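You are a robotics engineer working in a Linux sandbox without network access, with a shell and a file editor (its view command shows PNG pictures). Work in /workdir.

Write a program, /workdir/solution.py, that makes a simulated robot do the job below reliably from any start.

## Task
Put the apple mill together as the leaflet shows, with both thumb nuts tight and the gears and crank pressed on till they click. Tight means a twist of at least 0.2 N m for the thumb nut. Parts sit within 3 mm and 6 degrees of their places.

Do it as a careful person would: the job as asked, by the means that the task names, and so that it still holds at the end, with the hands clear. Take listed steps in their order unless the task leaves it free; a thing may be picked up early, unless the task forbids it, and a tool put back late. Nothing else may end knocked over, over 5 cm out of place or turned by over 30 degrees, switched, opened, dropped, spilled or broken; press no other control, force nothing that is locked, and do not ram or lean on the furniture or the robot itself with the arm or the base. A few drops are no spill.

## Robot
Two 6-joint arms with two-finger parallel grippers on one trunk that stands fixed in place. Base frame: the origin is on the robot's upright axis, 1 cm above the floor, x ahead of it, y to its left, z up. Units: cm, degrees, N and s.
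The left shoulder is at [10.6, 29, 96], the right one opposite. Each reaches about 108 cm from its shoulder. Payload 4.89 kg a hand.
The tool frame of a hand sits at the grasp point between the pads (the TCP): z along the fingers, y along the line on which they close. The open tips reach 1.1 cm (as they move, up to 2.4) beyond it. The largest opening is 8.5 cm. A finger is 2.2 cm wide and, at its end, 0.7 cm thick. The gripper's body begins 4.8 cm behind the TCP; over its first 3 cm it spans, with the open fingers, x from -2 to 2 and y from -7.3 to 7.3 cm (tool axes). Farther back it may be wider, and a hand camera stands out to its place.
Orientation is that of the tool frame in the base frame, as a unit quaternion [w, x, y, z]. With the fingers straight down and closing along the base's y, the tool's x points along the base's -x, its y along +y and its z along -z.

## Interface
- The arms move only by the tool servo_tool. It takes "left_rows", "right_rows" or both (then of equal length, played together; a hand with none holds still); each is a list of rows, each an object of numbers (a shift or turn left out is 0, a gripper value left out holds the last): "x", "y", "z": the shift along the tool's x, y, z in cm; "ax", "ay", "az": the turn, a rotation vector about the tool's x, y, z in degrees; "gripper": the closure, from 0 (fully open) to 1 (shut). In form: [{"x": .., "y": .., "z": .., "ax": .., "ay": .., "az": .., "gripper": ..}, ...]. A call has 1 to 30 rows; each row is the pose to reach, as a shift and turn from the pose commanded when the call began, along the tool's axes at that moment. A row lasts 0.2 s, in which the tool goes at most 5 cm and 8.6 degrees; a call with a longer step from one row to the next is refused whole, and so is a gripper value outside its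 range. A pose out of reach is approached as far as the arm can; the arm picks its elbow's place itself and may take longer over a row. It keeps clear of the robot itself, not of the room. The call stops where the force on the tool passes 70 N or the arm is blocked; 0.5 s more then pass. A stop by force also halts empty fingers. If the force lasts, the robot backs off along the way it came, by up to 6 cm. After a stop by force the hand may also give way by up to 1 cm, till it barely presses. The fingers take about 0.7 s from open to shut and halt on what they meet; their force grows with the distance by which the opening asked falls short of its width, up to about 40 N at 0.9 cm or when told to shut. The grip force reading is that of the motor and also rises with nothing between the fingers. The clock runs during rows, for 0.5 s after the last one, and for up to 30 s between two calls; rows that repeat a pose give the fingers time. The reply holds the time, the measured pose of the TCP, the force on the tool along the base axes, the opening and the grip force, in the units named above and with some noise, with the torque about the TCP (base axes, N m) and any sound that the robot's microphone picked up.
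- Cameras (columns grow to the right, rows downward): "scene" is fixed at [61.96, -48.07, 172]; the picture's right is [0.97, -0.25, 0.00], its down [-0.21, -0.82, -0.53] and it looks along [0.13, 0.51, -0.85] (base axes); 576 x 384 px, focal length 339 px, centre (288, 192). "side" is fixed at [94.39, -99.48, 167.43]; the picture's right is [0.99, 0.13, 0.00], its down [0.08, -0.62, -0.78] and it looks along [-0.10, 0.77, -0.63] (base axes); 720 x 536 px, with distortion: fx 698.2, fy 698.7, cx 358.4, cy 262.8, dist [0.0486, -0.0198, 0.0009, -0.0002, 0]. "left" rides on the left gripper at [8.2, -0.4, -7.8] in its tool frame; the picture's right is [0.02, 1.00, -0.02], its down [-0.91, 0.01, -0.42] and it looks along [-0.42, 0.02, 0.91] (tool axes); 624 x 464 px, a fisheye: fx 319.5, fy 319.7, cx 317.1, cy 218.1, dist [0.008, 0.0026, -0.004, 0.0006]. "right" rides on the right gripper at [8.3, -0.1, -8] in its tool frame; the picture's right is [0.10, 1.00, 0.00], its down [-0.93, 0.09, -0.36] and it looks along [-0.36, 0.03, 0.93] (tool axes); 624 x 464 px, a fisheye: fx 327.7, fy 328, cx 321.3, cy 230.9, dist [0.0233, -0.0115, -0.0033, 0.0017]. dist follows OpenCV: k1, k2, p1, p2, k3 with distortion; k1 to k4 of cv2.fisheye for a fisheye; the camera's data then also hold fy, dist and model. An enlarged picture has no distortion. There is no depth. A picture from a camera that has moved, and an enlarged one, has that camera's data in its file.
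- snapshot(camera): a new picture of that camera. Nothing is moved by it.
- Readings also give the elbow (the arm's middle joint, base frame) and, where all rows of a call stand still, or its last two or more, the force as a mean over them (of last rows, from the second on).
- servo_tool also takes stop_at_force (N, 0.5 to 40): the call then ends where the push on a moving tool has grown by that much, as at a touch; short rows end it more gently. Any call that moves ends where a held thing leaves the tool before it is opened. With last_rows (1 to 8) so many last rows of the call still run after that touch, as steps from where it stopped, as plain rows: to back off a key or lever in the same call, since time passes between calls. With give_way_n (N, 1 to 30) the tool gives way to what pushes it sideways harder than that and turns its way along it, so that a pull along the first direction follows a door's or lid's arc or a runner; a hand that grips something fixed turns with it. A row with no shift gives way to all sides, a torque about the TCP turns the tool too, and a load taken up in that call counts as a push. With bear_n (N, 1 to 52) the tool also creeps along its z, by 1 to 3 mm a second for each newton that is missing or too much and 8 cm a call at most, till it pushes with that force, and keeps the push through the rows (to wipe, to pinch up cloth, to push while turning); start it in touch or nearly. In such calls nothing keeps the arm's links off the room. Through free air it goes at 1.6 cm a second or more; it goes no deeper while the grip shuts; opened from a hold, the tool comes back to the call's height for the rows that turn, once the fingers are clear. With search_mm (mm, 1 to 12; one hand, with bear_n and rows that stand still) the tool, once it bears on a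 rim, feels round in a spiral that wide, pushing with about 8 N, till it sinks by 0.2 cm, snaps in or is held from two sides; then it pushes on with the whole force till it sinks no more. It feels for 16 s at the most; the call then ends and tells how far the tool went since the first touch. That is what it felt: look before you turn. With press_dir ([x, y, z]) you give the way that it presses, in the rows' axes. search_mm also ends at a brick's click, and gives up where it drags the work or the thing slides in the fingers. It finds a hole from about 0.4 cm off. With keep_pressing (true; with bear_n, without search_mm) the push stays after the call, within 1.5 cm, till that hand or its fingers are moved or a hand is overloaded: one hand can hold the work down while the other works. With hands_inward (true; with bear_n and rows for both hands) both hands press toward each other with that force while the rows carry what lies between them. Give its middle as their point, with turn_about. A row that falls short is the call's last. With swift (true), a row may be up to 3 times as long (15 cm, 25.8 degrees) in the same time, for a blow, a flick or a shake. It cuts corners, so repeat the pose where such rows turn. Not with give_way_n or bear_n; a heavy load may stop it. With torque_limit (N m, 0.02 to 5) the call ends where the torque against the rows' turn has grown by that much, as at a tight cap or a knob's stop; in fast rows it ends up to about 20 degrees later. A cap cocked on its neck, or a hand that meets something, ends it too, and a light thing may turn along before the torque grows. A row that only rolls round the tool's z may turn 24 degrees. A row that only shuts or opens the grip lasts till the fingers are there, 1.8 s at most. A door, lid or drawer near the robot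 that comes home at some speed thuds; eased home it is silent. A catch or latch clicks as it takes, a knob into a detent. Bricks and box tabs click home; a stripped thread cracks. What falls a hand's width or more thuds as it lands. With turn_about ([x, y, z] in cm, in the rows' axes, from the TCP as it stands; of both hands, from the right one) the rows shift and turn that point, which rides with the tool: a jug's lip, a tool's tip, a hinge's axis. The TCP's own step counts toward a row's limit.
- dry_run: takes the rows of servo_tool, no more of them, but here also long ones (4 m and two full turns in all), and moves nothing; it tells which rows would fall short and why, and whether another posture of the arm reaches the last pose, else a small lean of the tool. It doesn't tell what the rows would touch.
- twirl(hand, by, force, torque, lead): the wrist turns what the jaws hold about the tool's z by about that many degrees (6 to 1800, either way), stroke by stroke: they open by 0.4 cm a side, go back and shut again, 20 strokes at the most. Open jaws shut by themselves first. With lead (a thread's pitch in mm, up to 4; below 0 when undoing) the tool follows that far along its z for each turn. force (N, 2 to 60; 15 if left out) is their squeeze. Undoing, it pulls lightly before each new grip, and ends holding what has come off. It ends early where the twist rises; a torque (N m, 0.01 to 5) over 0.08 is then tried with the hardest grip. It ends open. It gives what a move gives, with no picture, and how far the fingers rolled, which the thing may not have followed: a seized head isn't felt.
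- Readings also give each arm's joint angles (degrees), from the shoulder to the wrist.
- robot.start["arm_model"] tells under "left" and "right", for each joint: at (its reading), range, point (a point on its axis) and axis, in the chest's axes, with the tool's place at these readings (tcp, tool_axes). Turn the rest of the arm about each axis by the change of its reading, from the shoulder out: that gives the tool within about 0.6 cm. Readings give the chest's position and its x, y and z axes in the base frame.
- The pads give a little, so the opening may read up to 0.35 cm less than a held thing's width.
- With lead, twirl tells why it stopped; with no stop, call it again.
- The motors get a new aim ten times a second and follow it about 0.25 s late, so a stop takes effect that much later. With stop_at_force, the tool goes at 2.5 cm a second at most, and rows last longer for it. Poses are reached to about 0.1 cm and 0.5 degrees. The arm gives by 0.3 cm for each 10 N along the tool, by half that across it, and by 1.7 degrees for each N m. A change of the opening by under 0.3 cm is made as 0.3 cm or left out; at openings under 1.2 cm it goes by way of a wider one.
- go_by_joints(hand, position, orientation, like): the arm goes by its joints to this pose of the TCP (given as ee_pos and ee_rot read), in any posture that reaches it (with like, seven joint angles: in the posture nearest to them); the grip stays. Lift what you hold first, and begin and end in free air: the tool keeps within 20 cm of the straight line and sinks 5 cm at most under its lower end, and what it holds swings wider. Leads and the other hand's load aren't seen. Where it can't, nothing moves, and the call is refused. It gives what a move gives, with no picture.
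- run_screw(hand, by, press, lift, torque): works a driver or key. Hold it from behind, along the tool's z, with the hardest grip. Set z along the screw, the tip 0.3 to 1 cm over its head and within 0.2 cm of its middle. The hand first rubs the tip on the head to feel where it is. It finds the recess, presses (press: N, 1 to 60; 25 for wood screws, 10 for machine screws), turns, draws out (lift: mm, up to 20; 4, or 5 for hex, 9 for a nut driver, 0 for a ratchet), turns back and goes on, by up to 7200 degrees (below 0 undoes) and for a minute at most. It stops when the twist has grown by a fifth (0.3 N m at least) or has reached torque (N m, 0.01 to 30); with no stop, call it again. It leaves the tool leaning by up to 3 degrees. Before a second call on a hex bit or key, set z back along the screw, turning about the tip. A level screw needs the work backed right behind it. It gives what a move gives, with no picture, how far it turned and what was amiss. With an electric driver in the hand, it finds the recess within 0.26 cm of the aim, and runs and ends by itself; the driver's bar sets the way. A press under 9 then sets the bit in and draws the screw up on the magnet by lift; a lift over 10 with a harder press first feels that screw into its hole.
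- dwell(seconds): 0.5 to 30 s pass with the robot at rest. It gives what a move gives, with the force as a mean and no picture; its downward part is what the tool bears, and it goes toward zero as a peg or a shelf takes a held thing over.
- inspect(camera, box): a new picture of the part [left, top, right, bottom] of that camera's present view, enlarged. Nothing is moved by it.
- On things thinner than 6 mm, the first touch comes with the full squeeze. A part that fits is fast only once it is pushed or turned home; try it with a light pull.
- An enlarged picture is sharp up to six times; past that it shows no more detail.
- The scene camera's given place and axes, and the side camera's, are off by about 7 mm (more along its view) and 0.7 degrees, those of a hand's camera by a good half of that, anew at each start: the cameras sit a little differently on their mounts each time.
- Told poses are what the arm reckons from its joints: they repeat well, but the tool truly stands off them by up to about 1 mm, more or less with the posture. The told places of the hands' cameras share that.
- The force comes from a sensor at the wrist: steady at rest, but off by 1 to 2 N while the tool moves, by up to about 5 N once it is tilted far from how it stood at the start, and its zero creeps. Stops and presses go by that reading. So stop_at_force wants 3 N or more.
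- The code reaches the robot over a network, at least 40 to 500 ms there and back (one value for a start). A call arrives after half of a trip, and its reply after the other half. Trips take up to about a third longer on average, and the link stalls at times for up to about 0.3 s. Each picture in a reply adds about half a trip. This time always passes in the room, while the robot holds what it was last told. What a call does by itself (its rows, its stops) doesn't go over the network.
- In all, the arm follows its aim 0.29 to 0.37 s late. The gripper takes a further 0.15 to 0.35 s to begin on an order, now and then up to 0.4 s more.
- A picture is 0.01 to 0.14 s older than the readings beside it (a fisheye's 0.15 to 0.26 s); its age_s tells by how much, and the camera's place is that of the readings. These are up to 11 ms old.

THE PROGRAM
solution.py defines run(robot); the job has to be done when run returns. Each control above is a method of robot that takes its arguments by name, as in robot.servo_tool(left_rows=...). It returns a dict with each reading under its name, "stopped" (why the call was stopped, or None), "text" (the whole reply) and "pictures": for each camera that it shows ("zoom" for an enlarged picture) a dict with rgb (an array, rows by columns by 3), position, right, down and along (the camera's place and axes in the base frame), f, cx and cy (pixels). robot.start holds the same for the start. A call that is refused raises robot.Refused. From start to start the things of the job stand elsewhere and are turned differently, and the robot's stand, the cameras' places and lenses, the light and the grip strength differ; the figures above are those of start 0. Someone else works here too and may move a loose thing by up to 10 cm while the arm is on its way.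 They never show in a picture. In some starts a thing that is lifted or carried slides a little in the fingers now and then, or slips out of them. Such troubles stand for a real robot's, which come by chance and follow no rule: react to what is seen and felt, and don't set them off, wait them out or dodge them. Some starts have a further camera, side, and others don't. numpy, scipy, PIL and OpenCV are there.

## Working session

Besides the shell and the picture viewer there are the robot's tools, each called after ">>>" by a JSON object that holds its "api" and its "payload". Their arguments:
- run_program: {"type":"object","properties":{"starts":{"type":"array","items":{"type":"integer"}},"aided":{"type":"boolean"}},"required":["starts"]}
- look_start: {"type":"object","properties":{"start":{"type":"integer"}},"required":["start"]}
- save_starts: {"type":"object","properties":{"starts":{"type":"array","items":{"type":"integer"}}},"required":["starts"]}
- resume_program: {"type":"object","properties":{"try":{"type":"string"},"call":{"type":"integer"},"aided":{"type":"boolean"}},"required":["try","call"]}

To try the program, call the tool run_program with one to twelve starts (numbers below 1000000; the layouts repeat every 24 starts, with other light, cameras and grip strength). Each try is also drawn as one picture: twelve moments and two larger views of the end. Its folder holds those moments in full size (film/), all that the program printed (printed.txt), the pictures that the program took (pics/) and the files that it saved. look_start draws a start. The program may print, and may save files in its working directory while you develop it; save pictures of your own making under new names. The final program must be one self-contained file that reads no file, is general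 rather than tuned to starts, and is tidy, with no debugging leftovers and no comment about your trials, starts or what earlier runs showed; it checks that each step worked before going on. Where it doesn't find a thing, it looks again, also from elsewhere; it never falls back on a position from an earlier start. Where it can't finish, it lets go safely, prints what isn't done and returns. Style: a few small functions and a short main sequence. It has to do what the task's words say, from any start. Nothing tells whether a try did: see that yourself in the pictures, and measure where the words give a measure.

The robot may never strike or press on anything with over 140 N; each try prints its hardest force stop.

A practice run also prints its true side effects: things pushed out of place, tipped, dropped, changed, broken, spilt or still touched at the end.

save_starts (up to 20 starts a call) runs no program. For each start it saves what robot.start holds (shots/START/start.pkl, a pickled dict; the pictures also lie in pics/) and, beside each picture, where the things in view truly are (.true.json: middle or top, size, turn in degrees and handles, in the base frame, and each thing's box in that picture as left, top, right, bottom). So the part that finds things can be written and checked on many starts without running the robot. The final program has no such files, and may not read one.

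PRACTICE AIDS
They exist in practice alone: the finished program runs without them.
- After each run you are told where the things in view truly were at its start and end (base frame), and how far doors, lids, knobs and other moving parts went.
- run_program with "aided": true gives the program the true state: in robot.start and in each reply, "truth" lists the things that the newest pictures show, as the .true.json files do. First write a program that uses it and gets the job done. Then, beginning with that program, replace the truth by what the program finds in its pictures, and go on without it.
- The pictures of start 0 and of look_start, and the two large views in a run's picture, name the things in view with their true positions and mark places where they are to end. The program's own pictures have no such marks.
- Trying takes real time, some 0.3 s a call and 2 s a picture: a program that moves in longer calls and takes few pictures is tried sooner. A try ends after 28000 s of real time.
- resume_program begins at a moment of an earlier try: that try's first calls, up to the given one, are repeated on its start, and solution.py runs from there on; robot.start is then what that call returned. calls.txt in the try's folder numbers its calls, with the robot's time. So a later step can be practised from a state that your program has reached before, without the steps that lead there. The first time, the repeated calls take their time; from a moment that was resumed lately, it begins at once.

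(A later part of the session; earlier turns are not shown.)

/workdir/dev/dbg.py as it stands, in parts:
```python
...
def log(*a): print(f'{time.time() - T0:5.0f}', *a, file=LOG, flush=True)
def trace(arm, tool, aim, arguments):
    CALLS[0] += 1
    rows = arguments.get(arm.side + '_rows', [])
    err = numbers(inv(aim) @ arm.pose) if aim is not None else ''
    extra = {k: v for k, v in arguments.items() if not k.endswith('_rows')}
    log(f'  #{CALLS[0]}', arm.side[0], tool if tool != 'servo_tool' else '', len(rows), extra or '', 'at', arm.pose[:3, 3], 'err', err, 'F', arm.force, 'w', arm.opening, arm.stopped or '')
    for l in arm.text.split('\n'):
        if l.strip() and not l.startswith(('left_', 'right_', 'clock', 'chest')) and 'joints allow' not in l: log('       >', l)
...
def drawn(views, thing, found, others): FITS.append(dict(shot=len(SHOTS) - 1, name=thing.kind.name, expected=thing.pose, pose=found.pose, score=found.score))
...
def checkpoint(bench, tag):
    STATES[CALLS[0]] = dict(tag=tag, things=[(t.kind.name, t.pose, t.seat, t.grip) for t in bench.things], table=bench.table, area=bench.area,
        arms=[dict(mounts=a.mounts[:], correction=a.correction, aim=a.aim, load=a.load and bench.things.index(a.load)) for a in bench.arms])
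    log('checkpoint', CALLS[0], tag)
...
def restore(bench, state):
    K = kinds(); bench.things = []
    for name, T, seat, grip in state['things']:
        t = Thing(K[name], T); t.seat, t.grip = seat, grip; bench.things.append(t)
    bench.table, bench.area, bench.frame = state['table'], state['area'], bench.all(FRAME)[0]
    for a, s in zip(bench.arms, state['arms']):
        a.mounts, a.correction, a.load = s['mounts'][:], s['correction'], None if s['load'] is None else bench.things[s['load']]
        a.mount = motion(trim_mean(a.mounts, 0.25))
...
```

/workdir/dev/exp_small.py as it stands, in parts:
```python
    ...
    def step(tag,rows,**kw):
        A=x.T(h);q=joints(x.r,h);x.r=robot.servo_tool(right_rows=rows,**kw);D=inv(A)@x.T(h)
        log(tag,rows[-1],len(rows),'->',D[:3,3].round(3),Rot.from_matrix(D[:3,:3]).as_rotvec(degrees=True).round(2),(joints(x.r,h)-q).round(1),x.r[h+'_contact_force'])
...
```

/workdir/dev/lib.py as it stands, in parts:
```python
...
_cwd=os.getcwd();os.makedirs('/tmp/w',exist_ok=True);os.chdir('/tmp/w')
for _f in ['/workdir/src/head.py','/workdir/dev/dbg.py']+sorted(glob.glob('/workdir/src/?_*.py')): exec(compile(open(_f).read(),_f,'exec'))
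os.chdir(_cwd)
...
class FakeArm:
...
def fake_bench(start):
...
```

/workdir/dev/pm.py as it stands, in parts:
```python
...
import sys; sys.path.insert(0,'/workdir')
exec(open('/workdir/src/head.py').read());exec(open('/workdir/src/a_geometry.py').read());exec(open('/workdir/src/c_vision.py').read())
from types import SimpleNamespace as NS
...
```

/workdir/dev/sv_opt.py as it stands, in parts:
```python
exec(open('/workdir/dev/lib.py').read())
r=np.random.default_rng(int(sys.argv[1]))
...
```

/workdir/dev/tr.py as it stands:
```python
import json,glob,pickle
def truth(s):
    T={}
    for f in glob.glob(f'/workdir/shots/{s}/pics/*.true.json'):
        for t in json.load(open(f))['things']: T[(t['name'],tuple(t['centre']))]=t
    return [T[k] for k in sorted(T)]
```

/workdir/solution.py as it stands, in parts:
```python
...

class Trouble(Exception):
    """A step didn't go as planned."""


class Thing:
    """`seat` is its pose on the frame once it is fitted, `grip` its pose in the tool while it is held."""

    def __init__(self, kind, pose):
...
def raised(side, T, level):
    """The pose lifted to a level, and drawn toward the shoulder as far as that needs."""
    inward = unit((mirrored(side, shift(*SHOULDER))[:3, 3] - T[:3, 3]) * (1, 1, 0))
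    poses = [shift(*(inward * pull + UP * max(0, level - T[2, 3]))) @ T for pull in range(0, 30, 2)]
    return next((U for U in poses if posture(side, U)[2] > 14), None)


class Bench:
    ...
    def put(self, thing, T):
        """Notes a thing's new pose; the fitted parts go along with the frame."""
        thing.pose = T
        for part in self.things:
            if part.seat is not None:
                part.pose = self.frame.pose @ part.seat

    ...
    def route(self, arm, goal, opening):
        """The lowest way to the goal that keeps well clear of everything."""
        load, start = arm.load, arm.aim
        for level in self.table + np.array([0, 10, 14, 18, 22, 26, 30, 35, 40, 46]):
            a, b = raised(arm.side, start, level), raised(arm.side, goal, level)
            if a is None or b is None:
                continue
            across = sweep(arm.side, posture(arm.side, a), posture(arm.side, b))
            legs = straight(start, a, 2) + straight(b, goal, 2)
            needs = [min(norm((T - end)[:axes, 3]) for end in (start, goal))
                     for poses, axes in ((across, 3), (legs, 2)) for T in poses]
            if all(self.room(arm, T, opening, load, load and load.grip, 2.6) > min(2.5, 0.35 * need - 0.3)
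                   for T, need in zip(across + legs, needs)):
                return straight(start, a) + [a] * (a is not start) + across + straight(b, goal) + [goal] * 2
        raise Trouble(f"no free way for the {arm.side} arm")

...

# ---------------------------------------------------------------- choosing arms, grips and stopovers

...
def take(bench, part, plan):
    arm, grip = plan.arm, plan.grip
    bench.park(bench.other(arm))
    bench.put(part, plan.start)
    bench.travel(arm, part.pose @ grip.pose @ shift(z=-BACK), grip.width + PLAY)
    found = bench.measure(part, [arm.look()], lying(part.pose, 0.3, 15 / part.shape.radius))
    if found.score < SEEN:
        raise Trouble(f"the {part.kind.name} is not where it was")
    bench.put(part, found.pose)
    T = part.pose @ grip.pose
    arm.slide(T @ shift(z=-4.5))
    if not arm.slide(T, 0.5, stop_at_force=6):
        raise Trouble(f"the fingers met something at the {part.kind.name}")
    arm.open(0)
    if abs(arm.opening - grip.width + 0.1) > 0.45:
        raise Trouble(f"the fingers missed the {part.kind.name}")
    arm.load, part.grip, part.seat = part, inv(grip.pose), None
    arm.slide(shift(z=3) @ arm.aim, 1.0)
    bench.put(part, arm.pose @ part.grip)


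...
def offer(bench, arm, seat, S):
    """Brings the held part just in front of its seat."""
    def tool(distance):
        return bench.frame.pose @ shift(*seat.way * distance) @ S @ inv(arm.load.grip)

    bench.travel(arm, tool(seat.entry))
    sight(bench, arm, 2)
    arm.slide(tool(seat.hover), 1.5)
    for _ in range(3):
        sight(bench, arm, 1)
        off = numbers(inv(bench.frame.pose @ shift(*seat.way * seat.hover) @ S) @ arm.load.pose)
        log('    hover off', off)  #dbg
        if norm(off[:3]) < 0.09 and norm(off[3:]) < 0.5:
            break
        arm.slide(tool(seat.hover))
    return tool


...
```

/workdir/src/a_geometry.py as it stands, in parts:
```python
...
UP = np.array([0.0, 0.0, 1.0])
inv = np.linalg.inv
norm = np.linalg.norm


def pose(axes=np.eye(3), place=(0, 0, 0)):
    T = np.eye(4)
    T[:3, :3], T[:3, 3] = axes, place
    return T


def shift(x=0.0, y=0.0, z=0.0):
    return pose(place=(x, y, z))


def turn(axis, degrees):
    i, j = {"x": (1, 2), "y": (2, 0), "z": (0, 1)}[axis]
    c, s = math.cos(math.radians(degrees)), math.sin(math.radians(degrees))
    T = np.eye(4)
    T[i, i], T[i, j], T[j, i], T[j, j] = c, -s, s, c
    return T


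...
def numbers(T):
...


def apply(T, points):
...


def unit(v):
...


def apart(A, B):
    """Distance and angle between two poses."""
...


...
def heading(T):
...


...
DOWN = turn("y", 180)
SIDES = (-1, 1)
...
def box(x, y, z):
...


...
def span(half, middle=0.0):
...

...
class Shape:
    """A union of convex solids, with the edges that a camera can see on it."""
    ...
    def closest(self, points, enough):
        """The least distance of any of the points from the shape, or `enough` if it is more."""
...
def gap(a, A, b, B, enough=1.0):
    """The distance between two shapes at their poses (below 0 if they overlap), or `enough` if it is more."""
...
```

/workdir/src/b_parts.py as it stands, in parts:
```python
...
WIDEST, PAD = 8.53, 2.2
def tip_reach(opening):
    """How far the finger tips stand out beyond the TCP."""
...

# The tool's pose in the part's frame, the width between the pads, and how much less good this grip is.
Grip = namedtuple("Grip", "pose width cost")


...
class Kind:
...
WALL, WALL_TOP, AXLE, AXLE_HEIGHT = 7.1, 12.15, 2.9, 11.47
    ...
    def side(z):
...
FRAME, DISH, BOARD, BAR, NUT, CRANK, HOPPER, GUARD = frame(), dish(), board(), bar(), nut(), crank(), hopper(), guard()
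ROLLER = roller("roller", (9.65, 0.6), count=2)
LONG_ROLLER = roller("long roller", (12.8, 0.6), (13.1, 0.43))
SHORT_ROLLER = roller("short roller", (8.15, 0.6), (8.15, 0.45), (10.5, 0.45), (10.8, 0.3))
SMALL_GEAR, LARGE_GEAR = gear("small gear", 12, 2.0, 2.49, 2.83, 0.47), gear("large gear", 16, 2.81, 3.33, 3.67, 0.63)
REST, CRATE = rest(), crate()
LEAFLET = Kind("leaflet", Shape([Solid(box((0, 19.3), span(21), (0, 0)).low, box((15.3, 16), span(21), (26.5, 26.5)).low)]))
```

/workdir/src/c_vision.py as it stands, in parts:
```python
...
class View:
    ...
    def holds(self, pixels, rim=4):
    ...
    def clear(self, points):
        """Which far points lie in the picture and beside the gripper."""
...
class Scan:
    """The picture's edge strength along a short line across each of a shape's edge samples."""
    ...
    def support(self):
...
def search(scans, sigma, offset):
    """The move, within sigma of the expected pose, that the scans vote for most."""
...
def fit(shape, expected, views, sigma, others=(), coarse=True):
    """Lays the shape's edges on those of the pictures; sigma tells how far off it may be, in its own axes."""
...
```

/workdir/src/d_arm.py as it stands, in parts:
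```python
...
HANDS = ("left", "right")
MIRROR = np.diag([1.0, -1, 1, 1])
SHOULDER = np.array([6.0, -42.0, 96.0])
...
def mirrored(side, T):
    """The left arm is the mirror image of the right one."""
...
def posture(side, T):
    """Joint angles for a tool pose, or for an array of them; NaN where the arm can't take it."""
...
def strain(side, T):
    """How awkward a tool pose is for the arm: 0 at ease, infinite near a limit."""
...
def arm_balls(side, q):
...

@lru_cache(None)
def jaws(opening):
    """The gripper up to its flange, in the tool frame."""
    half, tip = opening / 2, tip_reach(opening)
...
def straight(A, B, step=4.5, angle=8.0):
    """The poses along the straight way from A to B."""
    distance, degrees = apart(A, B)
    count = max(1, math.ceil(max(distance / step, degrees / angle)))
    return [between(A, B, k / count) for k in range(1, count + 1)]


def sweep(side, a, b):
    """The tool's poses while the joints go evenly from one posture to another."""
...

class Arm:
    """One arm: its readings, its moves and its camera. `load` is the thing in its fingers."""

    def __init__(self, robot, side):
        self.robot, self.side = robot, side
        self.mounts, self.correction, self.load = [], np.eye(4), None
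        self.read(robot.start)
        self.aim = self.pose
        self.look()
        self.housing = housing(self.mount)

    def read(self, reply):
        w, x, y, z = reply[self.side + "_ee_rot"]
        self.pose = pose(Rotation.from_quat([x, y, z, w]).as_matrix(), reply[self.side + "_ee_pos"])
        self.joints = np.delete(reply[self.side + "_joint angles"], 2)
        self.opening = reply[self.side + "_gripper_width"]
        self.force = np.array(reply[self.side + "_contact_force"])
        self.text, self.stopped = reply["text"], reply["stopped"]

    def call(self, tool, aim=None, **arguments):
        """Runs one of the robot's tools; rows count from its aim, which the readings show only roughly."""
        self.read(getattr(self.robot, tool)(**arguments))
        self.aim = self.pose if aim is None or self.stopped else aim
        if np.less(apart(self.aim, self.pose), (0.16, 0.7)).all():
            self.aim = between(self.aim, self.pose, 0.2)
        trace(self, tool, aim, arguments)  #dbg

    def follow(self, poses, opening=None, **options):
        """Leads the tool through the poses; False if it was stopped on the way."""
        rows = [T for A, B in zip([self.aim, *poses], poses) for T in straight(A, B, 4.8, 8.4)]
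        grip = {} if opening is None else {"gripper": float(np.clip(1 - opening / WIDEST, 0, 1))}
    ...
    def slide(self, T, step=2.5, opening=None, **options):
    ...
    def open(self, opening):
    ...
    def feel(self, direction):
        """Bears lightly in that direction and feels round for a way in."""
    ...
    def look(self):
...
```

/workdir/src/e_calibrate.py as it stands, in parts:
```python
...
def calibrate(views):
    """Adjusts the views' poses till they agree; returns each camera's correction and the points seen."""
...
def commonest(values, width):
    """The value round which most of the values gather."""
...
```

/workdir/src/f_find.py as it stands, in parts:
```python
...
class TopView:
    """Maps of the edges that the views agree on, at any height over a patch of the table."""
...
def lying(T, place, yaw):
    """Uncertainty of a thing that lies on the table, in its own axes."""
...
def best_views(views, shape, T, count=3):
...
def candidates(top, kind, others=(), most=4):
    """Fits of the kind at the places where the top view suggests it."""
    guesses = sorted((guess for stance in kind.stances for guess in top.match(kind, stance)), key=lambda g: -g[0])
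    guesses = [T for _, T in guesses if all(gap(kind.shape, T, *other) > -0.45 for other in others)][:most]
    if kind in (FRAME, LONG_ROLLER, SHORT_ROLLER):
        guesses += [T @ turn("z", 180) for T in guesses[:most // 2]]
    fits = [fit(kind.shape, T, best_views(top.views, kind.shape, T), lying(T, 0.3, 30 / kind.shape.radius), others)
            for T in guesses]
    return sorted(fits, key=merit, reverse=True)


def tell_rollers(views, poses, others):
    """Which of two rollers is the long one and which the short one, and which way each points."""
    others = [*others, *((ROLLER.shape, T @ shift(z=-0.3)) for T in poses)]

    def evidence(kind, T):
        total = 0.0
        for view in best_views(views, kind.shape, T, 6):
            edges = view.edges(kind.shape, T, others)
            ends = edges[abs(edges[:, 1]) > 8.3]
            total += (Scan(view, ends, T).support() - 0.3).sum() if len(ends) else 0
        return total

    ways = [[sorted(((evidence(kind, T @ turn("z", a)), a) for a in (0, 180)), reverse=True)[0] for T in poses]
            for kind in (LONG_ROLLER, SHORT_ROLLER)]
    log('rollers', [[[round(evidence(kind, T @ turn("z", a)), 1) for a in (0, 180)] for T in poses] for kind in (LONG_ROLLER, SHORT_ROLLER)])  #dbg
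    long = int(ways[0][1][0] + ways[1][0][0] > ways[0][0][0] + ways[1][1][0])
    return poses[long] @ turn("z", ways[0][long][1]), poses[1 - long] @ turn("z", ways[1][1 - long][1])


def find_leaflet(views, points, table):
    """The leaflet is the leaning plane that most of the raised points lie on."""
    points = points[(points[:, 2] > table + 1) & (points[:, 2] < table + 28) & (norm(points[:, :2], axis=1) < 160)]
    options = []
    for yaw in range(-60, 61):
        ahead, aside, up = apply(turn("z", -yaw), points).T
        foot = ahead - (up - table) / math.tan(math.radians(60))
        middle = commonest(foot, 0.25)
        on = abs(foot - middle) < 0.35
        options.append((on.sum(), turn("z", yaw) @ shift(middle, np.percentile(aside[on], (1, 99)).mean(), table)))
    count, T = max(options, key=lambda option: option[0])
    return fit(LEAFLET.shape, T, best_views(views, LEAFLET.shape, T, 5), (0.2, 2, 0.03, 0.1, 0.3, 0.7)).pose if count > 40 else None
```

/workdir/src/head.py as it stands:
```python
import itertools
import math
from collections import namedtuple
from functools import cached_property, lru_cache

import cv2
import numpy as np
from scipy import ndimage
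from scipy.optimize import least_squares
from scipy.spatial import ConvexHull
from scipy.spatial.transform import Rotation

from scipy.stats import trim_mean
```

```bash
cd /workdir && python3 - <<'E'
p='src/d_arm.py';s=open(p).read()
s=s.replace('''class Arm:
    """One arm: its readings, its moves and its camera. `load` is the thing in its fingers."""
''','''class Trouble(Exception):
    """A step didn't go as planned."""


class Arm:
    """One arm: its readings, its moves and its camera. `load` is the thing in its fingers."""
''')
s=s.replace("self.mounts, self.correction, self.load = [], np.eye(4), None","self.mounts, self.correction, self.load, self.clicked = [], np.eye(4), None, False")
s=s.replace('''        self.text, self.stopped = reply["text"], reply["stopped"]
''','''        self.stopped = reply["stopped"] or ""
        self.clicked |= bool(re.search("heard.*(snap|click)", reply["text"]))
        self.text = reply["text"]  #dbg
''')
s=s.replace('''        trace(self, tool, aim, arguments)  #dbg
''','''        trace(self, tool, aim, arguments)  #dbg
        if self.load and self.opening < 0.5 * self.load.grip.width:
            part, self.load = self.load, None
            raise Trouble(f"the {part.kind.name} slipped out of the fingers")
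''')
open(p,'w').write(s)
p='src/head.py';s=open(p).read()
s=s.replace("import math\n","import math\nimport re\n").replace("Rotation\n\nfrom scipy.stats","Rotation\nfrom scipy.stats")
open(p,'w').write(s)

p='src/b_parts.py';s=open(p).read()
s=s.replace('''# The tool's pose in the part's frame, the width between the pads, and how much less good this grip is.
Grip = namedtuple("Grip", "pose width cost")
''','''class Grip:
    """The tool's pose in the part's frame, the width between the pads, and how much less good this grip is."""

    def __init__(self, pose, width, cost):
        self.pose, self.width, self.cost = pose, width, cost
''')
open(p,'w').write(s)

p='src/f_find.py';s=open(p).read()
a=s.index("def tell_rollers");b=s.index("def find_leaflet")
s=s[:a]+'''def tell_rollers(views, kinds, poses, others):
    """Which kind of roller lies at each of the poses, and which way it points, as (kind, pose)."""
    others = [*others, *((ROLLER.shape, T @ shift(z=-0.3)) for T in poses)]

    @lru_cache(None)
    def evidence(kind, number, angle):
        T, total = poses[number] @ turn("z", angle), 0.0
        for view in best_views(views, kind.shape, T, 6):
            edges = view.edges(kind.shape, T, others)
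            ends = edges[abs(edges[:, 1]) > 8.3]
            total += (Scan(view, ends, T).support() - 0.3).sum() if len(ends) else 0
        log('roller', kind.name, number, angle, round(total))  #dbg
        return total

    ways = [[max(((kind, number, angle) for angle in (0, 180)), key=lambda way: evidence(*way))
             for number, kind in enumerate(order)] for order in itertools.permutations(kinds, len(poses))]
    best = max(ways, key=lambda choice: sum(evidence(*way) for way in choice))
    return [(kind, poses[number] @ turn("z", angle)) for kind, number, angle in best]


'''+s[b:]
s=s.replace("    if kind in (FRAME, LONG_ROLLER, SHORT_ROLLER):\n","    if kind is FRAME:\n")
open(p,'w').write(s)
E
cat > src/g_bench.py <<'E'
# ---------------------------------------------------------------- the bench: what is where, and how to get there

class Thing:
    """`seat` is its pose on the frame once it is fitted; `held` is its pose in the tool that has it by `grip`."""

    def __init__(self, kind, pose):
        self.kind, self.shape, self.pose = kind, kind.shape, pose
        self.seat = self.grip = self.held = None


# Tool poses of the right arm, mirrored for the left: x, y, and turns about z, x and y.
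SURVEY = [shift(x, y, 109) @ turn("z", a) @ turn("x", b) @ turn("y", c) @ DOWN for x, y, a, b, c in (
    (80, -30, -100, -15, 25), (78, -72, -90, 0, 15), (66, -60, 10, 25, -10), (70, -44, 130, 10, -10),
    (80, -46, 90, 10, 30), (74, -6, 90, -15, 25), (68, -20, -10, -20, -10))]
VIEWPOINTS = (shift(), shift(-7, -4, 1), shift(-4, 3, 2))
PARKED = shift(45, -58, 112) @ DOWN
WORKSPACE = np.array([(42, -94), (132, 94)])
STOCK = (FRAME, HOPPER, GUARD, DISH, ROLLER, REST, BOARD, CRANK, LARGE_GEAR, SMALL_GEAR, BAR, NUT, CRATE)
SEEN = 0.42


def raised(side, T, level):
    """The pose lifted to a level, and drawn toward the shoulder as far as that needs."""
    inward = unit((mirrored(side, shift(*SHOULDER))[:3, 3] - T[:3, 3]) * (1, 1, 0))
    poses = [shift(*(inward * pull + UP * max(0, level - T[2, 3]))) @ T for pull in range(0, 30, 2)]
    return next((U for U in poses if posture(side, U)[2] > 14), None)


class Bench:
    def __init__(self, robot):
        self.arms = [Arm(robot, side) for side in HANDS]
        self.things, self.viewpoints = [], itertools.cycle(VIEWPOINTS)
        self.table = self.frame = self.area = None

    def all(self, kind):
        return [thing for thing in self.things if thing.kind is kind]

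    def fitted(self):
        return [thing for thing in self.things if thing.seat is not None]

    def besides(self, *things):
        return [(thing.shape, thing.pose) for thing in self.things if thing not in things]

    def other(self, arm):
        return self.arms[arm is self.arms[0]]

    def put(self, thing, T):
        """Notes a thing's new pose; the fitted parts go along with the frame."""
        thing.pose = T
        for part in self.fitted():
            part.pose = self.frame.pose @ part.seat

    def room(self, arm, T, opening, part=None, held=None, enough=1.0, alone=False):
        """The least gap round the arm with its tool at T, about to take a part or holding it."""
        q, fingers = posture(arm.side, T), jaws(round(opening, 1))
        if np.isnan(q).any() or apply(T, fingers.corners)[:, 2].min() < self.table + 0.1:
            return -1.0
        balls, radii = arm_balls(arm.side, q)
        wrist = slice(-9, None)
        shapes = [(fingers, T), (arm.housing, T)] + ([] if held is None else [(part.shape, T @ held)])
        gaps = [enough, (balls[:, 2] - radii).min() - self.table - 1, (balls[wrist, 0] - radii[wrist]).min() - 16]
        gaps += [apply(P, shape.corners)[:, 2].min() - self.table for shape, P in shapes[1:]]
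        for shape, P in self.besides(part):
            gaps += [gap(*moving, shape, P, enough) for moving in shapes]
            gaps.append(shape.closest(apply(inv(P), balls[wrist]), enough + 5.5) - 5.5)
            if min(gaps) < -0.3:
                return -1.0
        if not alone:
            other = self.other(arm)
            their, sizes = arm_balls(other.side, other.joints)
            gaps.append((norm(balls[:, None] - their, axis=2) - radii[:, None] - sizes).min() - 2)
            for shape, P in shapes:
                gaps.append(shape.closest(apply(inv(P), their), enough + 8) - 8)
                gaps += [gap(shape, P, b, other.pose, enough) for b in (jaws(round(other.opening, 1)), other.housing)]
        return min(gaps)

    def route(self, arm, goal, opening):
        """The lowest way to the goal that keeps well clear of everything."""
        load, start = arm.load, arm.aim
        for level in self.table + np.array([0, 10, 14, 18, 22, 26, 30, 35, 40, 46]):
            a, b = raised(arm.side, start, level), raised(arm.side, goal, level)
            if a is None or b is None:
                continue
            across = sweep(arm.side, posture(arm.side, a), posture(arm.side, b))
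            legs = straight(start, a, 2) + straight(b, goal, 2)
            needs = [min(norm((T - end)[:axes, 3]) for end in (start, goal))
                     for poses, axes in ((across, 3), (legs, 2)) for T in poses]
            if all(self.room(arm, T, opening, load, load and load.held, 2.6) > min(2.5, 0.35 * need - 0.3)
                   for T, need in zip(across + legs, needs)):
                return straight(start, a) + [a] + across + straight(b, goal) + [goal] * 2
        raise Trouble(f"there is no free way for the {arm.side} arm")

    def travel(self, arm, goal, opening=None):
        if not arm.follow(self.route(arm, goal, max(arm.opening, opening or 0)), opening):
            raise Trouble(f"the {arm.side} arm was {arm.stopped}")
        if arm.load:
            self.put(arm.load, arm.pose @ arm.load.held)

    def park(self, arm):
        goal = mirrored(arm.side, PARKED)
        if self.table is None:
            arm.follow(sweep(arm.side, arm.joints, posture(arm.side, goal)))
        elif apart(arm.pose, goal)[0] > 2:
            self.travel(arm, goal)

    def measure(self, thing, views, sigma, coarse=True):
        found = fit(thing.shape, thing.pose, views, sigma, self.besides(thing), coarse)
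        log('    fit', thing.kind.name, round(found.score, 2), found.count, numbers(inv(thing.pose) @ found.pose))  #dbg
        drawn(views, thing, found, self.besides(thing))  #dbg
        return found

    def confirm(self, thing, view, sigma):
        found = self.measure(thing, [view], sigma)
        if found.score < SEEN:
            raise Trouble(f"the {thing.kind.name} is not where it was")
        self.put(thing, found.pose)

    def tour(self):
        """Pictures of the whole table from high above it, each time from somewhat different places."""
        views, aside = [], next(self.viewpoints)
        for arm in self.arms[::-1]:
            self.park(self.other(arm))
            for T in SURVEY:
                way = sweep(arm.side, arm.joints, posture("right", aside @ T))
                arm.follow(way + way[-1:] * 2, WIDEST)
                views.append(arm.look())
        return views

    def survey(self):
        """Looks over the table, and finds whatever is new or no longer where it was."""
        views = self.tour()
        if self.table is None:
            corrections, points = calibrate(views)
            for arm in self.arms:
                arm.correction = corrections[arm.side]
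            over = ((points[:, :2] > WORKSPACE[0]) & (points[:, :2] < WORKSPACE[1])).all(1) & (points[:, 2] > 40)
            self.table = commonest(points[over, 2], 0.12)
            self.things = [Thing(LEAFLET, T) for T in [find_leaflet(views, points, self.table)] if T is not None]
        top = TopView(views, *WORKSPACE, self.table)
        self.forget_moved(views, [thing for thing in self.things if thing.seat is None and thing.kind is not LEAFLET])
        self.look_for(FRAME, top)
        if not self.all(FRAME):
            raise Trouble("the frame is not to be seen")
        self.frame = self.all(FRAME)[0]
        self.put(self.frame, self.frame.pose)
        for kind in STOCK:
            self.look_for(kind, top)
        if self.area is None:
            self.area = ConvexHull(np.vstack([apply(t.pose, t.shape.corners)[:, :2] for t in self.things])).equations

    def forget_moved(self, views, things):
        for thing in things:
            found = self.measure(thing, best_views(views, thing.shape, thing.pose), lying(thing.pose, 0.1, 1), False)
            if found.score < SEEN:
                self.things.remove(thing)

    def look_for(self, kind, top):
        kinds = [LONG_ROLLER, SHORT_ROLLER] if kind is ROLLER else [kind] * kind.count
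        for thing in self.things:
            if thing.kind in kinds:
                kinds.remove(thing.kind)
        others, poses = self.besides(*self.fitted() * (kind is FRAME)), []
        for found in candidates(top, kind, others, 2 + 2 * len(kinds)) if kinds else ():
            free = all(gap(kind.shape, found.pose, *other) > -0.45 for other in others + [(kind.shape, T) for T in poses])
            if found.score > SEEN and free and len(poses) < len(kinds):
                poses.append(found.pose)
                log('found', kind.name, round(found.score, 2), found.pose[:3, 3], round(heading(found.pose)))  #dbg
        finds = tell_rollers(top.views, kinds, poses, others) if kind is ROLLER else zip(kinds, poses)
        self.things += [Thing(*find) for find in finds]
E
cat > src/h_plan.py <<'E'
# ---------------------------------------------------------------- choosing arms, grips and places

BACK, PLAY, RELEASE, STOPOVER = 9.0, 1.6, 0.8, 7.0

# One arm takes a part at `start` and brings it to `end`; `direct` is False if that is only a stopover.
Plan = namedtuple("Plan", "cost arm part grip start end direct")
NO_PLAN = Plan(np.inf, *[None] * 6)


class Holds:
    """The ways for an arm to hold a part at any of some poses, which the part leaves along `way`."""

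    def __init__(self, bench, arm, part, poses, way=3 * UP, play=PLAY, most_lean=72):
        self.bench, self.arm, self.part, self.way, self.play, self.judged = bench, arm, part, way, play, {}
        self.poses = (np.array(poses)[:, None] @ part.kind.alike).reshape(-1, 4, 4)
        tools = self.poses @ np.array([grip.pose for grip in part.kind.grips])[:, None]
        lean = np.degrees(np.arccos(np.clip(-tools[..., 2, 2], -1, 1)))
        strains = [strain(arm.side, T) for T in (tools, tools @ shift(z=-BACK), shift(*way) @ tools)]
        self.bounds = dict(zip(part.kind.grips, np.where(lean < most_lean, (lean / 30) ** 2, np.inf) + np.max(strains, 0)))

    def crowding(self, grip, P):
        """How near the hand comes to other things there: 0 if far, infinite if it might touch."""
        T, wide, least = P @ grip.pose, grip.width + self.play, 1.0
        if gap(self.arm.housing, T, self.part.shape, P) < 0.5:
            return np.inf
        stations = [(T, wide), (T, grip.width), (T @ shift(z=-2), wide), (T @ shift(z=-5), wide),
                    (shift(*self.way / 3) @ T, grip.width), (shift(*self.way) @ T, grip.width), (T @ shift(z=-BACK), wide)]
        for U, opening in stations:
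            least = min(least, self.bench.room(self.arm, U, opening, self.part, alone=True))
            if least < 0.15:
                return np.inf
        rolls = posture(self.arm.side, np.array([U for U, _ in stations]))[:, 5]
        return 4 * (1 - least) ** 2 if np.ptp(rolls) < 90 else np.inf

    def best(self, grip):
        """The cost and the part's pose for the best use of one grip."""
        if grip not in self.judged:
            best, bounds = (np.inf, None), self.bounds[grip]
            for p in np.argsort(bounds):
                if bounds[p] >= best[0] - 0.2:
                    break
                best = min(best, (bounds[p] + self.crowding(grip, self.poses[p]), self.poses[p]), key=first)
            self.judged[grip] = best
        return self.judged[grip]


def best_carry(takes, puts):
    """The best grip with which one arm can both take a part and put it down."""
    best = NO_PLAN
    bounds = [(takes.bounds[grip].min() + puts.bounds[grip].min() + grip.cost, grip) for grip in takes.bounds]
    for bound, grip in sorted(bounds, key=first):
        if bound >= best.cost - 0.2:
            break
        cost, start = takes.best(grip)
        if cost < best.cost:
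            more, end = puts.best(grip)
            best = min(best, Plan(cost + more + grip.cost, takes.arm, takes.part, grip, start, end, True), key=first)
    return best


def on_table(bench, points, overhang=0.0):
    return (points[..., :2] @ bench.area[:, :2].T + bench.area[:, 2]).max((-1, -2)) < overhang


def free_spots(bench, part, middle, keep_out=()):
    """Poses on the table, nearest to `middle` first, where the part has room round it."""
    grid = np.mgrid[48:105:3, -75:76:3].reshape(2, -1).T
    stances = [T for T in part.kind.stances if apply(T, part.shape.corners)[:, 2].min() < 0.2]
    period = 360 / sum(part.kind.alike[:, 2, 2] > 0.999)
    random, others = np.random.default_rng(0), [*bench.besides(part), *keep_out]
    for x, y in grid[np.argsort(norm(grid - middle, axis=1))]:
        for stance, yaw in itertools.product(stances, np.arange(random.uniform(0, min(60, period)), period, 60)):
            T = shift(x, y, bench.table) @ turn("z", yaw) @ stance
            if on_table(bench, apply(T, part.shape.corners)) and all(gap(part.shape, T, *o, 2.5) > 2 for o in others):
                yield T


def plan_carry(bench, part, goals, way=3 * UP, most_lean=72):
    """Brings the part to one of the goals, or else to a stopover on the table from which it can be."""
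    takes = [Holds(bench, arm, part, [part.pose]) for arm in bench.arms]
    puts = [Holds(bench, arm, part, goals, way, RELEASE, most_lean) for arm in bench.arms]
    best = min(map(best_carry, takes, puts), key=first)
    for count, spot in enumerate(free_spots(bench, part, (68, 0.3 * goals[0][1, 3]))):
        if best.cost < STOPOVER + 2 + count / 6 or count > 150:
            break
        there = [Holds(bench, arm, part, [spot]) for arm in bench.arms]
        leg = min(map(best_carry, takes, there), key=first)
        if leg.cost + STOPOVER < best.cost:
            onward = min(map(best_carry, there, puts), key=first)
            best = min(best, leg._replace(cost=leg.cost + STOPOVER + onward.cost, direct=False), key=first)
    return best


def workplaces(bench):
    """Poses for the frame, the best first, at which one arm can work at its front and the other at its back.

    With each come the loose parts that lie in the way."""
    frame = bench.frame
    poses = np.array([frame.pose] + [shift(x, y, bench.table) @ turn("z", yaw) for x in range(62, 90, 2)
                                     for y in range(-32, 33, 2) for yaw in (-30, -15, 0, 15, 165, 180, 195, 210)])
    studs = poses[:, None, :2, 3] + poses[:, None, :2, 1] * np.array([[-WALL], [WALL]])
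    reach = np.hypot(studs[..., 0] - SHOULDER[0], abs(studs[..., 1]) + SHOULDER[1]).max(1)
    outward, across = -poses[:, 0, 1], abs(poses[:, 1, 3])
    costs = (np.maximum([reach - 77, across - 20, 20 * outward], 0) ** 2).sum(0) / 16
    costs[1:] += 2 + norm(poses[1:, :3, 3] - frame.pose[:3, 3], axis=1) / 20
    corners = np.array([apply(T, frame.shape.corners) for T in poses])
    costs[(reach > 84.5) | (outward > 0.3) | (outward < -0.6) | ~on_table(bench, corners, 2.0)] = np.inf
    things, blocks = [thing for thing in bench.things if thing is not frame], []
    for thing in things:
        points = np.unique(apply(thing.pose, thing.shape.skin)[:, :2].round(), axis=0)
        local = (points - poses[:, None, :2, 3]) @ poses[:, :2, :2] - frame.shape.middle[:2]
        gaps = (abs(local) - 11).max(2).min(1) - 2 * (thing.kind is LEAFLET)
        movable = thing.kind.grips and thing.kind not in (LONG_ROLLER, SHORT_ROLLER)
        blocks.append(gaps < 2)
        costs += np.where(gaps < 2, 2.5 if movable else np.inf, np.maximum(5 - gaps, 0) ** 2 / 12)
    for k in np.argsort(costs)[:np.isfinite(costs).sum()]:
        log('workplace', poses[k][:3, 3], round(heading(poses[k])), round(costs[k], 1), round(reach[k], 1), [thing.kind.name for thing, block in zip(things, blocks) if block[k] and k])  #dbg
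        yield poses[k], [thing for thing, block in zip(things, blocks) if k and block[k]]
E
cat > src/i_steps.py <<'E'
# ---------------------------------------------------------------- carrying parts

def pinched(part, place, angle):
    """Uncertainty of a held part, in its own axes: it can only slide along the pads."""
    closing = abs(part.held[1, :3])
    return np.r_[place * (1 - closing) + 0.05 * closing, 0.6 * (1 - closing) + angle * closing]


def take(bench, plan):
    arm, part, grip = plan.arm, plan.part, plan.grip
    log('plan', part.kind.name, arm.side, round(plan.cost, 1), 'direct' if plan.direct else 'stopover', plan.end[:3, 3], 'tool z', (plan.start @ grip.pose)[:3, 2], (plan.end @ grip.pose)[:3, 2])  #dbg
    bench.park(bench.other(arm))
    bench.put(part, plan.start)
    bench.travel(arm, part.pose @ grip.pose @ shift(z=-BACK), grip.width + PLAY)
    bench.confirm(part, arm.look(), lying(part.pose, 0.3, 15 / part.shape.radius))
    T = part.pose @ grip.pose
    if not (arm.slide(T @ shift(z=-5)) and arm.slide(T, 0.5, stop_at_force=6)):
        raise Trouble(f"the fingers met something on their way to the {part.kind.name}")
    arm.open(0)
    if abs(arm.opening - grip.width) > min(0.45, 0.5 * grip.width):
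        raise Trouble(f"the fingers missed the {part.kind.name}")
    arm.load, part.grip, part.held = part, grip, inv(grip.pose)
    if not arm.slide(shift(z=3) @ arm.aim, 0.5, stop_at_force=35 if part.kind is FRAME else 16):
        let_go(bench, arm)
        raise Trouble(f"the {part.kind.name} is caught on something")
    bench.put(part, arm.pose @ part.held)


def see_load(bench, arm, view):
    """Measures how the load sits in the fingers; it may have slid in them."""
    part = arm.load
    bench.put(part, arm.pose @ part.held)
    still = bench.measure(part, [view], pinched(part, 0.08, 0.5), coarse=False)
    slid = bench.measure(part, [view], pinched(part, 0.5, 5))
    bench.put(part, slid.pose if slid.score > still.score + 0.08 else still.pose)
    part.held = inv(arm.pose) @ part.pose


def let_go(bench, arm):
    part, arm.load = arm.load, None
    bench.put(part, arm.pose @ part.held)
    arm.open(max(arm.opening, part.grip.width + RELEASE))
    arm.slide(arm.aim @ shift(z=-BACK))


def set_down(bench, arm, spot):
    part = arm.load
    bench.travel(arm, shift(z=3) @ spot @ inv(part.held))
    see_load(bench, arm, arm.look())
    T = spot @ inv(part.held)
    if arm.slide(shift(z=0.6) @ T, 0.5, stop_at_force=6):
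        arm.slide(shift(z=-0.5) @ T, 0.1, stop_at_force=14 if part.kind is FRAME else 4)
    let_go(bench, arm)
    bench.put(part, spot)
    bench.confirm(part, arm.look(), lying(spot, 0.3, 15 / part.shape.radius))


def fetch(bench, part, *destination):
    """Gets the part into a hand that can bring it to the destination."""
    for _ in range(4):
        plan = plan_carry(bench, part, *destination)
        if plan is NO_PLAN:
            break
        take(bench, plan)
        if plan.direct:
            return plan
        set_down(bench, plan.arm, plan.end)
    raise Trouble(f"there is no way to move the {part.kind.name}")


def move(bench, part, spots):
    plan = fetch(bench, part, spots)
    set_down(bench, plan.arm, plan.end)


def stand_frame(bench):
    """Stands the frame where both arms can work on it, after clearing that place."""
    takes = [Holds(bench, arm, bench.frame, [bench.frame.pose]) for arm in bench.arms]
    margin = Shape([box(span(14), (-15, 12.5), (0, 12))])
    for place, blockers in workplaces(bench):
        if np.allclose(place, bench.frame.pose):
            return
        if any(best_carry(holds, Holds(bench, holds.arm, bench.frame, [place])).cost < 6 for holds in takes):
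            for part in blockers:
                spots = free_spots(bench, part, (68, part.pose[1, 3]), [(margin, place), (margin, bench.frame.pose)])
                move(bench, part, list(itertools.islice(spots, 12)))
            return move(bench, bench.frame, [place])
    raise Trouble("there is no place to work on the frame")


def empty_hand(bench, arm):
    """Puts down what the hand holds, or draws it back from what it may stand round, and parks it."""
    part = arm.load
    if part:
        for spot in itertools.islice(free_spots(bench, part, arm.pose[:2, 3]), 300):
            cost, end = Holds(bench, arm, part, [spot], play=RELEASE).best(part.grip)
            if cost < 9:
                set_down(bench, arm, end)
                break
    elif bench.table and arm.pose[2, 3] < bench.table + 28 and bench.room(arm, arm.pose, arm.opening, enough=2) < 2:
        arm.open(arm.opening + RELEASE)
        arm.slide(arm.aim @ shift(z=-5), 0.5, stop_at_force=10)
    bench.park(arm)


# ---------------------------------------------------------------- fitting parts

OUT = np.array([0.0, -1.0, 0.0])
STANDING = np.array([0.2, 0.2, 0.08, 0.2, 0.2, 0.6])

# The kind of part, where it may go on the frame, and the way out from there. So far along that way it is
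# well clear of the frame (entry), about to touch it (hover), and as far in as it goes freely (stop).
Seat = namedtuple("Seat", "kind poses way entry hover stop", defaults=[0.0])


def prop(bench, arm, x):
    """Sets the shut fingers against the back wall, behind a shaft, so that the frame can't give way."""
    tips, options = box(span(PAD / 2), span(0.75), span(0, tip_reach(0))).low, []
    for swing, lean, roll in itertools.product(range(-60, 61, 20), (50, 35, 65), range(0, 360, 45)):
        T = turn("z", swing) @ turn("x", -lean) @ DOWN @ turn("z", roll)
        ends = apply(T, tips)
        T = bench.frame.pose @ shift(x - ends[:, 0].mean(), WALL + 1.9 - ends[:, 1].min(), 7.5 - ends[:, 2].mean()) @ T
        options.append((strain(arm.side, T) + (swing / 40) ** 2 + 0.3 * (roll % 90 > 0), T))
    for cost, T in sorted(options, key=first):
        if cost < 9 and bench.room(arm, T, 0) > 0.9:
            arm.open(0)
            bench.travel(arm, T @ shift(z=-4))
            arm.slide(T, 0.5, stop_at_force=5)
            return arm.slide(shift(*bench.frame.pose[:3, :3] @ OUT * 1.6) @ T, 0.1, stop_at_force=4)
    raise Trouble("the other hand can't get behind the frame")


class Fitting:
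    """A held part on its way into its seat."""

    def __init__(self, bench, plan, seat):
        self.bench, self.arm, self.part, self.seat = bench, plan.arm, plan.part, seat
        self.place, self.arm.clicked = inv(bench.frame.pose) @ plan.end, False

    def tool(self, distance):
        return self.bench.frame.pose @ shift(*self.seat.way * distance) @ self.place @ inv(self.part.held)

    def distance(self):
        return (inv(self.bench.frame.pose) @ self.arm.pose @ self.part.held - self.place)[:3, 3] @ self.seat.way

    def inward(self):
        return self.bench.frame.pose[:3, :3] @ -self.seat.way

    def sight(self, slack=1):
        view = self.arm.look()
        see_load(self.bench, self.arm, view)
        self.bench.confirm(self.bench.frame, view, STANDING * (slack, slack, 1, 1, 1, slack))

    def line_up(self):
        self.bench.travel(self.arm, self.tool(self.seat.entry))
        self.sight(2)
        for _ in range(3):
            self.arm.slide(self.tool(self.seat.hover), 0.5, stop_at_force=6)
            self.sight()
            log('    hover off', numbers(inv(self.tool(self.seat.hover) @ self.part.held) @ self.part.pose))  #dbg
            if np.less(apart(self.part.pose, self.tool(self.seat.hover) @ self.part.held), (0.1, 0.55)).all():
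                break

    def is_in(self):
        log('    distance', round(self.distance(), 2))  #dbg
        return self.distance() < self.seat.stop + 0.18

    def withdraw(self):
        """Draws the part out again; False if it holds fast."""
        way = self.inward() * min(0, self.distance() - self.seat.entry)
        return self.arm.slide(shift(*way) @ self.arm.aim, 0.15, stop_at_force=10 if self.seat.way is UP else 5)

    def insert(self):
        for _ in range(3):
            self.line_up()
            checkpoint(self.bench, 'hover ' + self.part.kind.name)  #dbg
            self.arm.slide(self.tool(self.seat.stop - 0.3), 0.2 if self.seat.way is UP else 0.12, stop_at_force=6)
            if not self.is_in():
                self.arm.feel(self.inward())
            self.sight()
            if self.is_in():
                return
            self.withdraw()
        raise Trouble(f"the {self.part.kind.name} doesn't go into its place")

    def tighten(self):
        for _ in range(5):
            self.arm.call("twirl", hand=self.arm.side, by=1800, torque=0.35, lead=1.25)
            if "torque asked for" in self.arm.stopped and self.distance() < 0.25:
                return
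        let_go(self.bench, self.arm)
        raise Trouble("the thumb nut doesn't come tight")

    def push(self, most):
        """Pushes harder and harder, till the part clicks home or the frame gives way."""
        start, before = self.arm.pose, self.arm.force
        for depth in np.arange(0.4, 3, 0.2):
            if self.arm.clicked or apart(start, self.arm.pose)[0] > most / 40 or norm(self.arm.force - before) > most:
                break
            self.arm.slide(shift(*self.inward() * depth) @ start)
        self.arm.slide(self.arm.pose)

    def press(self):
        self.push(10)
        if not self.arm.clicked:
            helper = self.bench.other(self.arm)
            self.sight(2)
            prop(self.bench, helper, self.place[0, 3])
            self.push(50)
            helper.slide(shift(*self.inward() * 1.5) @ helper.aim @ shift(z=-3), 1)
        if not self.arm.clicked and self.withdraw():
            raise Trouble(f"the {self.part.kind.name} doesn't click home")

    def leave(self):
        """Lets go, and checks that the part sits in its place."""
        bench, part = self.bench, self.part
        let_go(bench, self.arm)
        view, part.seat = self.arm.look(), self.place
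        bench.confirm(bench.frame, view, STANDING * (3, 3, 1, 1, 1, 3))
        found = bench.measure(part, [view], (0.15, 0.15, 0.15, 1.5, 1.5, 1.5))
        log('   seated', part.kind.name, round(found.score, 2), numbers(inv(part.pose) @ found.pose))  #dbg
        checkpoint(bench, 'done ' + part.kind.name)  #dbg


def mount(bench, seat):
    """Fits the part for this seat, taking the nearer one if there are two."""
    F = bench.frame.pose
    goals, way = [F @ S for S in seat.poses], F[:3, :3] @ seat.way * seat.entry
    loose = [part for part in bench.all(seat.kind) if part.seat is None]
    if not loose:
        raise Trouble(f"the {seat.kind.name} is not to be seen")
    part = min(loose, key=lambda part: apart(part.pose, goals[0])[0])
    fitting = Fitting(bench, fetch(bench, part, goals, way, 3 if seat.kind is NUT else 72), seat)
    try:
        fitting.insert()
        if seat.kind is NUT:
            fitting.tighten()
        elif seat.way is OUT:
            fitting.press()
    except Trouble:
        if fitting.arm.load:
            fitting.withdraw()
        raise
    fitting.leave()
E
python3 - <<'E'
p='/workdir/src/a_geometry.py';s=open(p).read()
s=s.replace("norm = np.linalg.norm\n","norm = np.linalg.norm\nfirst = itemgetter(0)\n")
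open(p,'w').write(s)
p='/workdir/src/head.py';s=open(p).read()
s=s.replace("lru_cache\n","lru_cache\nfrom operator import itemgetter\n")
open(p,'w').write(s)
p='/workdir/dev/dbg.py';s=open(p).read()
s=s.replace("(t.kind.name, t.pose, t.seat, t.grip) for t","(t.kind.name, t.pose, t.seat, (t.held, t.grip and t.kind.grips.index(t.grip))) for t")
s=s.replace("t.seat, t.grip = seat, grip; bench.things.append(t)","t.seat = seat; bench.things.append(t)\n        if isinstance(grip, tuple) and grip[1] is not None: t.held, t.grip = grip[0], t.kind.grips[grip[1]]")
open(p,'w').write(s)
E
```

```text
(no output)
```

```bash
cd /workdir && cat > src/j_main.py <<'E'
# ---------------------------------------------------------------- the job

def on_shaft(x, y):
    return shift(x, y, AXLE_HEIGHT) @ turn("x", 90)


def meshing(small):
    """The large gear's place, turned so that its teeth go between those of the small one."""
    angle = heading(turn("x", -90) @ small.seat)
    return on_shaft(AXLE, -8.15) @ turn("z", (180 - 12 * angle) / 16)


def seats(bench):
    """The leaflet's steps in their order; each is worked out when its turn has come."""
    yield Seat(DISH, shift(z=1.45), UP, 13, 1.2)
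    far_first = 1 if bench.frame.pose[0, 0] > 0 else -1
    for kind, x in ((LONG_ROLLER, AXLE), (SHORT_ROLLER, -AXLE))[::far_first]:
        yield Seat(kind, shift(x, 0, AXLE_HEIGHT), UP, 5.5, 1.8)
    yield from (Seat(BOARD, shift(6.6 * s, 0, 8.05), UP, 7.1, 4.5) for s in SIDES)
    yield from (Seat(BAR, shift(0, WALL * s, WALL_TOP), UP, 5.2, 2.55) for s in SIDES)
    yield from (Seat(NUT, shift(0, WALL * s, 13.35), UP, 4, 1.35, 0.68) for s in SIDES)
    yield Seat(SMALL_GEAR, on_shaft(-AXLE, -8.15), OUT, 6, 3.1, 0.2)
    yield Seat(LARGE_GEAR, meshing(bench.all(SMALL_GEAR)[0]), OUT, 8, 5.4, 0.2)
    yield Seat(CRANK, on_shaft(AXLE, -10.95), OUT, 5.5, 2.6, 0.2)
    yield Seat(HOPPER, shift(z=14.67), UP, 5, 2.5)
    yield Seat(GUARD, shift(z=21.87), UP, 4.5, 1.7)


def clear_hands(bench):
    for arm in sorted(bench.arms, key=lambda arm: arm.load is not None):
        empty_hand(bench, arm)


def persist(bench, step, *arguments):
    """Does a step; after a mishap it clears the hands, looks over the table and begins the step anew."""
    for attempt in range(5):
        try:
            if attempt or bench.frame is None:
                clear_hands(bench)
                bench.survey()
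                checkpoint(bench, 'survey')  #dbg
            step(bench, *arguments)
            return True
        except Trouble as trouble:
            log('TROUBLE', trouble)  #dbg
            print(f"Mishap: {trouble}.")
    return False


def run(robot):
    bench = Bench(robot)
    done = persist(bench, stand_frame) and all(persist(bench, mount, seat) for seat in seats(bench))
    clear_hands(bench)
    print("done" if done else "not done")
E
python3 - <<'E'
p='/workdir/src/i_steps.py';s=open(p).read()
s=s.replace('"kind poses way entry hover stop"','"kind pose way entry hover stop"').replace("where it may go on the frame","where it goes on the frame")
a=s.index('    """Fits the part for this seat');b=s.index("    try:\n        fitting.insert()")
s=s[:a]+'''    """Fits the part for this seat; of two alike, it takes the one that lies more to the seat's side."""
    F = bench.frame.pose
    loose = [part for part in bench.all(seat.kind) if part.seat is None]
    if not loose:
        raise Trouble(f"the {seat.kind.name} is not to be seen")
    part = max(loose, key=lambda part: part.pose[1, 3] * (F @ seat.pose - F)[1, 3])
    plan = fetch(bench, part, [F @ seat.pose], F[:3, :3] @ seat.way * seat.entry, 3 if seat.kind is NUT else 72)
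    fitting = Fitting(bench, plan, seat)
'''+s[b:]
s=s.replace("""        checkpoint(bench, 'done '""","""        if part.kind is SMALL_GEAR:
            part.seat = part.seat @ turn("z", heading(inv(part.pose) @ found.pose))
        checkpoint(bench, 'done '""")
open(p,'w').write(s)
p='/workdir/src/d_arm.py';s=open(p).read()
s=s.replace('''        self.read(getattr(self.robot, tool)(**arguments))
''','''        try:
            self.read(getattr(self.robot, tool)(**arguments))
        except self.robot.Refused as refusal:
            raise Trouble(f"a move was refused ({refusal})") from refusal
''')
open(p,'w').write(s)
E
cat > dev/plan_test.py <<'E'
# plan_test.py starts...: the whole job on a fake bench (planning and routes only)
exec(open('/workdir/dev/lib.py').read())
V='-v' in sys.argv
log=(lambda *a:print('   ',*a)) if V else (lambda *a:0)
def setp(a,T): a.pose=a.aim=T;a.joints=posture(a.side,T);assert not np.isnan(a.joints).any(),'unreachable'
def follow(a,poses,opening=None,**k):
    for T in poses:
        q=a.joints;setp(a,T);assert abs(a.joints-q).max()<60,('jump',q,a.joints)
    if opening is not None: a.opening=max(opening,a.target) if opening==0 else opening
    return True
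FakeArm.follow=follow;FakeArm.slide=Arm.slide;FakeArm.open=Arm.open;FakeArm.look=lambda s:None;FakeArm.target=0
Bench.confirm=lambda *a:None
def see_load(b,arm,v): b.put(arm.load,arm.pose@arm.load.held)
_take=take;NOTES=[]
def take(b,plan): plan.arm.target=plan.grip.width;NOTES.append(f"{plan.part.kind.name.split()[-1][:3]}{plan.arm.side[0].upper()}{plan.cost:.0f}{'' if plan.direct else '>'}");_take(b,plan);plan.arm.target=0
def press(s):
    h=s.bench.other(s.arm);prop(s.bench,h,s.place[0,3]);h.slide(shift(*s.inward()*2.1)@h.aim@shift(z=-3),1)
def insert(s): s.line_up();s.arm.slide(s.tool(0))
def leave(s): let_go(s.bench,s.arm);s.part.seat=s.place
Fitting.press=press;Fitting.insert=insert;Fitting.leave=leave;Fitting.tighten=lambda s:0
for a in [a for a in sys.argv[1:] if a[0]!='-']:
    s=int(a.rstrip('m'));b=fake_bench(s%100);t=time.time();NOTES.clear()
    if s>=100 or a[-1]=='m':
        r=np.random.default_rng(s);M=shift(80+r.uniform(-3,3),r.uniform(-8,8))@turn('z',r.uniform(-6,6))@shift(-80) if s>=100 else np.eye(4)
        for th in b.things: th.pose=M@(MIRROR@th.pose@(np.diag([-1.,1,1,1]) if th.kind is not LEAFLET else MIRROR) if a[-1]=='m' else th.pose)
        b.area=ConvexHull(np.vstack([apply(t.pose,t.shape.corners)[:,:2] for t in b.things])).equations
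    F=b.frame.pose
    try:
        stand_frame(b)
        for seat in seats(b): mount(b,seat)
        clear_hands(b);res='ok'
    except (Trouble,AssertionError) as e:
        res=f'FAIL {e}'
        if V: import traceback;traceback.print_exc()
    G=b.frame.pose
    print(a,F[:2,3].round(),round(heading(F)),'->',G[:2,3].round(),round(heading(G)),' '.join(NOTES),res,round(time.time()-t),'s',flush=True)
E
python3 - <<'E'
import sys;sys.path.insert(0,'/workdir/dev')
from tr import truth
for s in range(12): print(s,[(t['name'],t['centre'],t['yaw']) for t in truth(s) if t['name'] in('leaflet','apple crate','crate')],len(truth(s)))
E
```

```text
0 [] 16
1 [] 16
2 [] 16
3 [] 16
4 [] 15
5 [] 15
6 [] 16
7 [] 16
8 [] 15
9 [] 15
10 [] 16
11 [] 15
```

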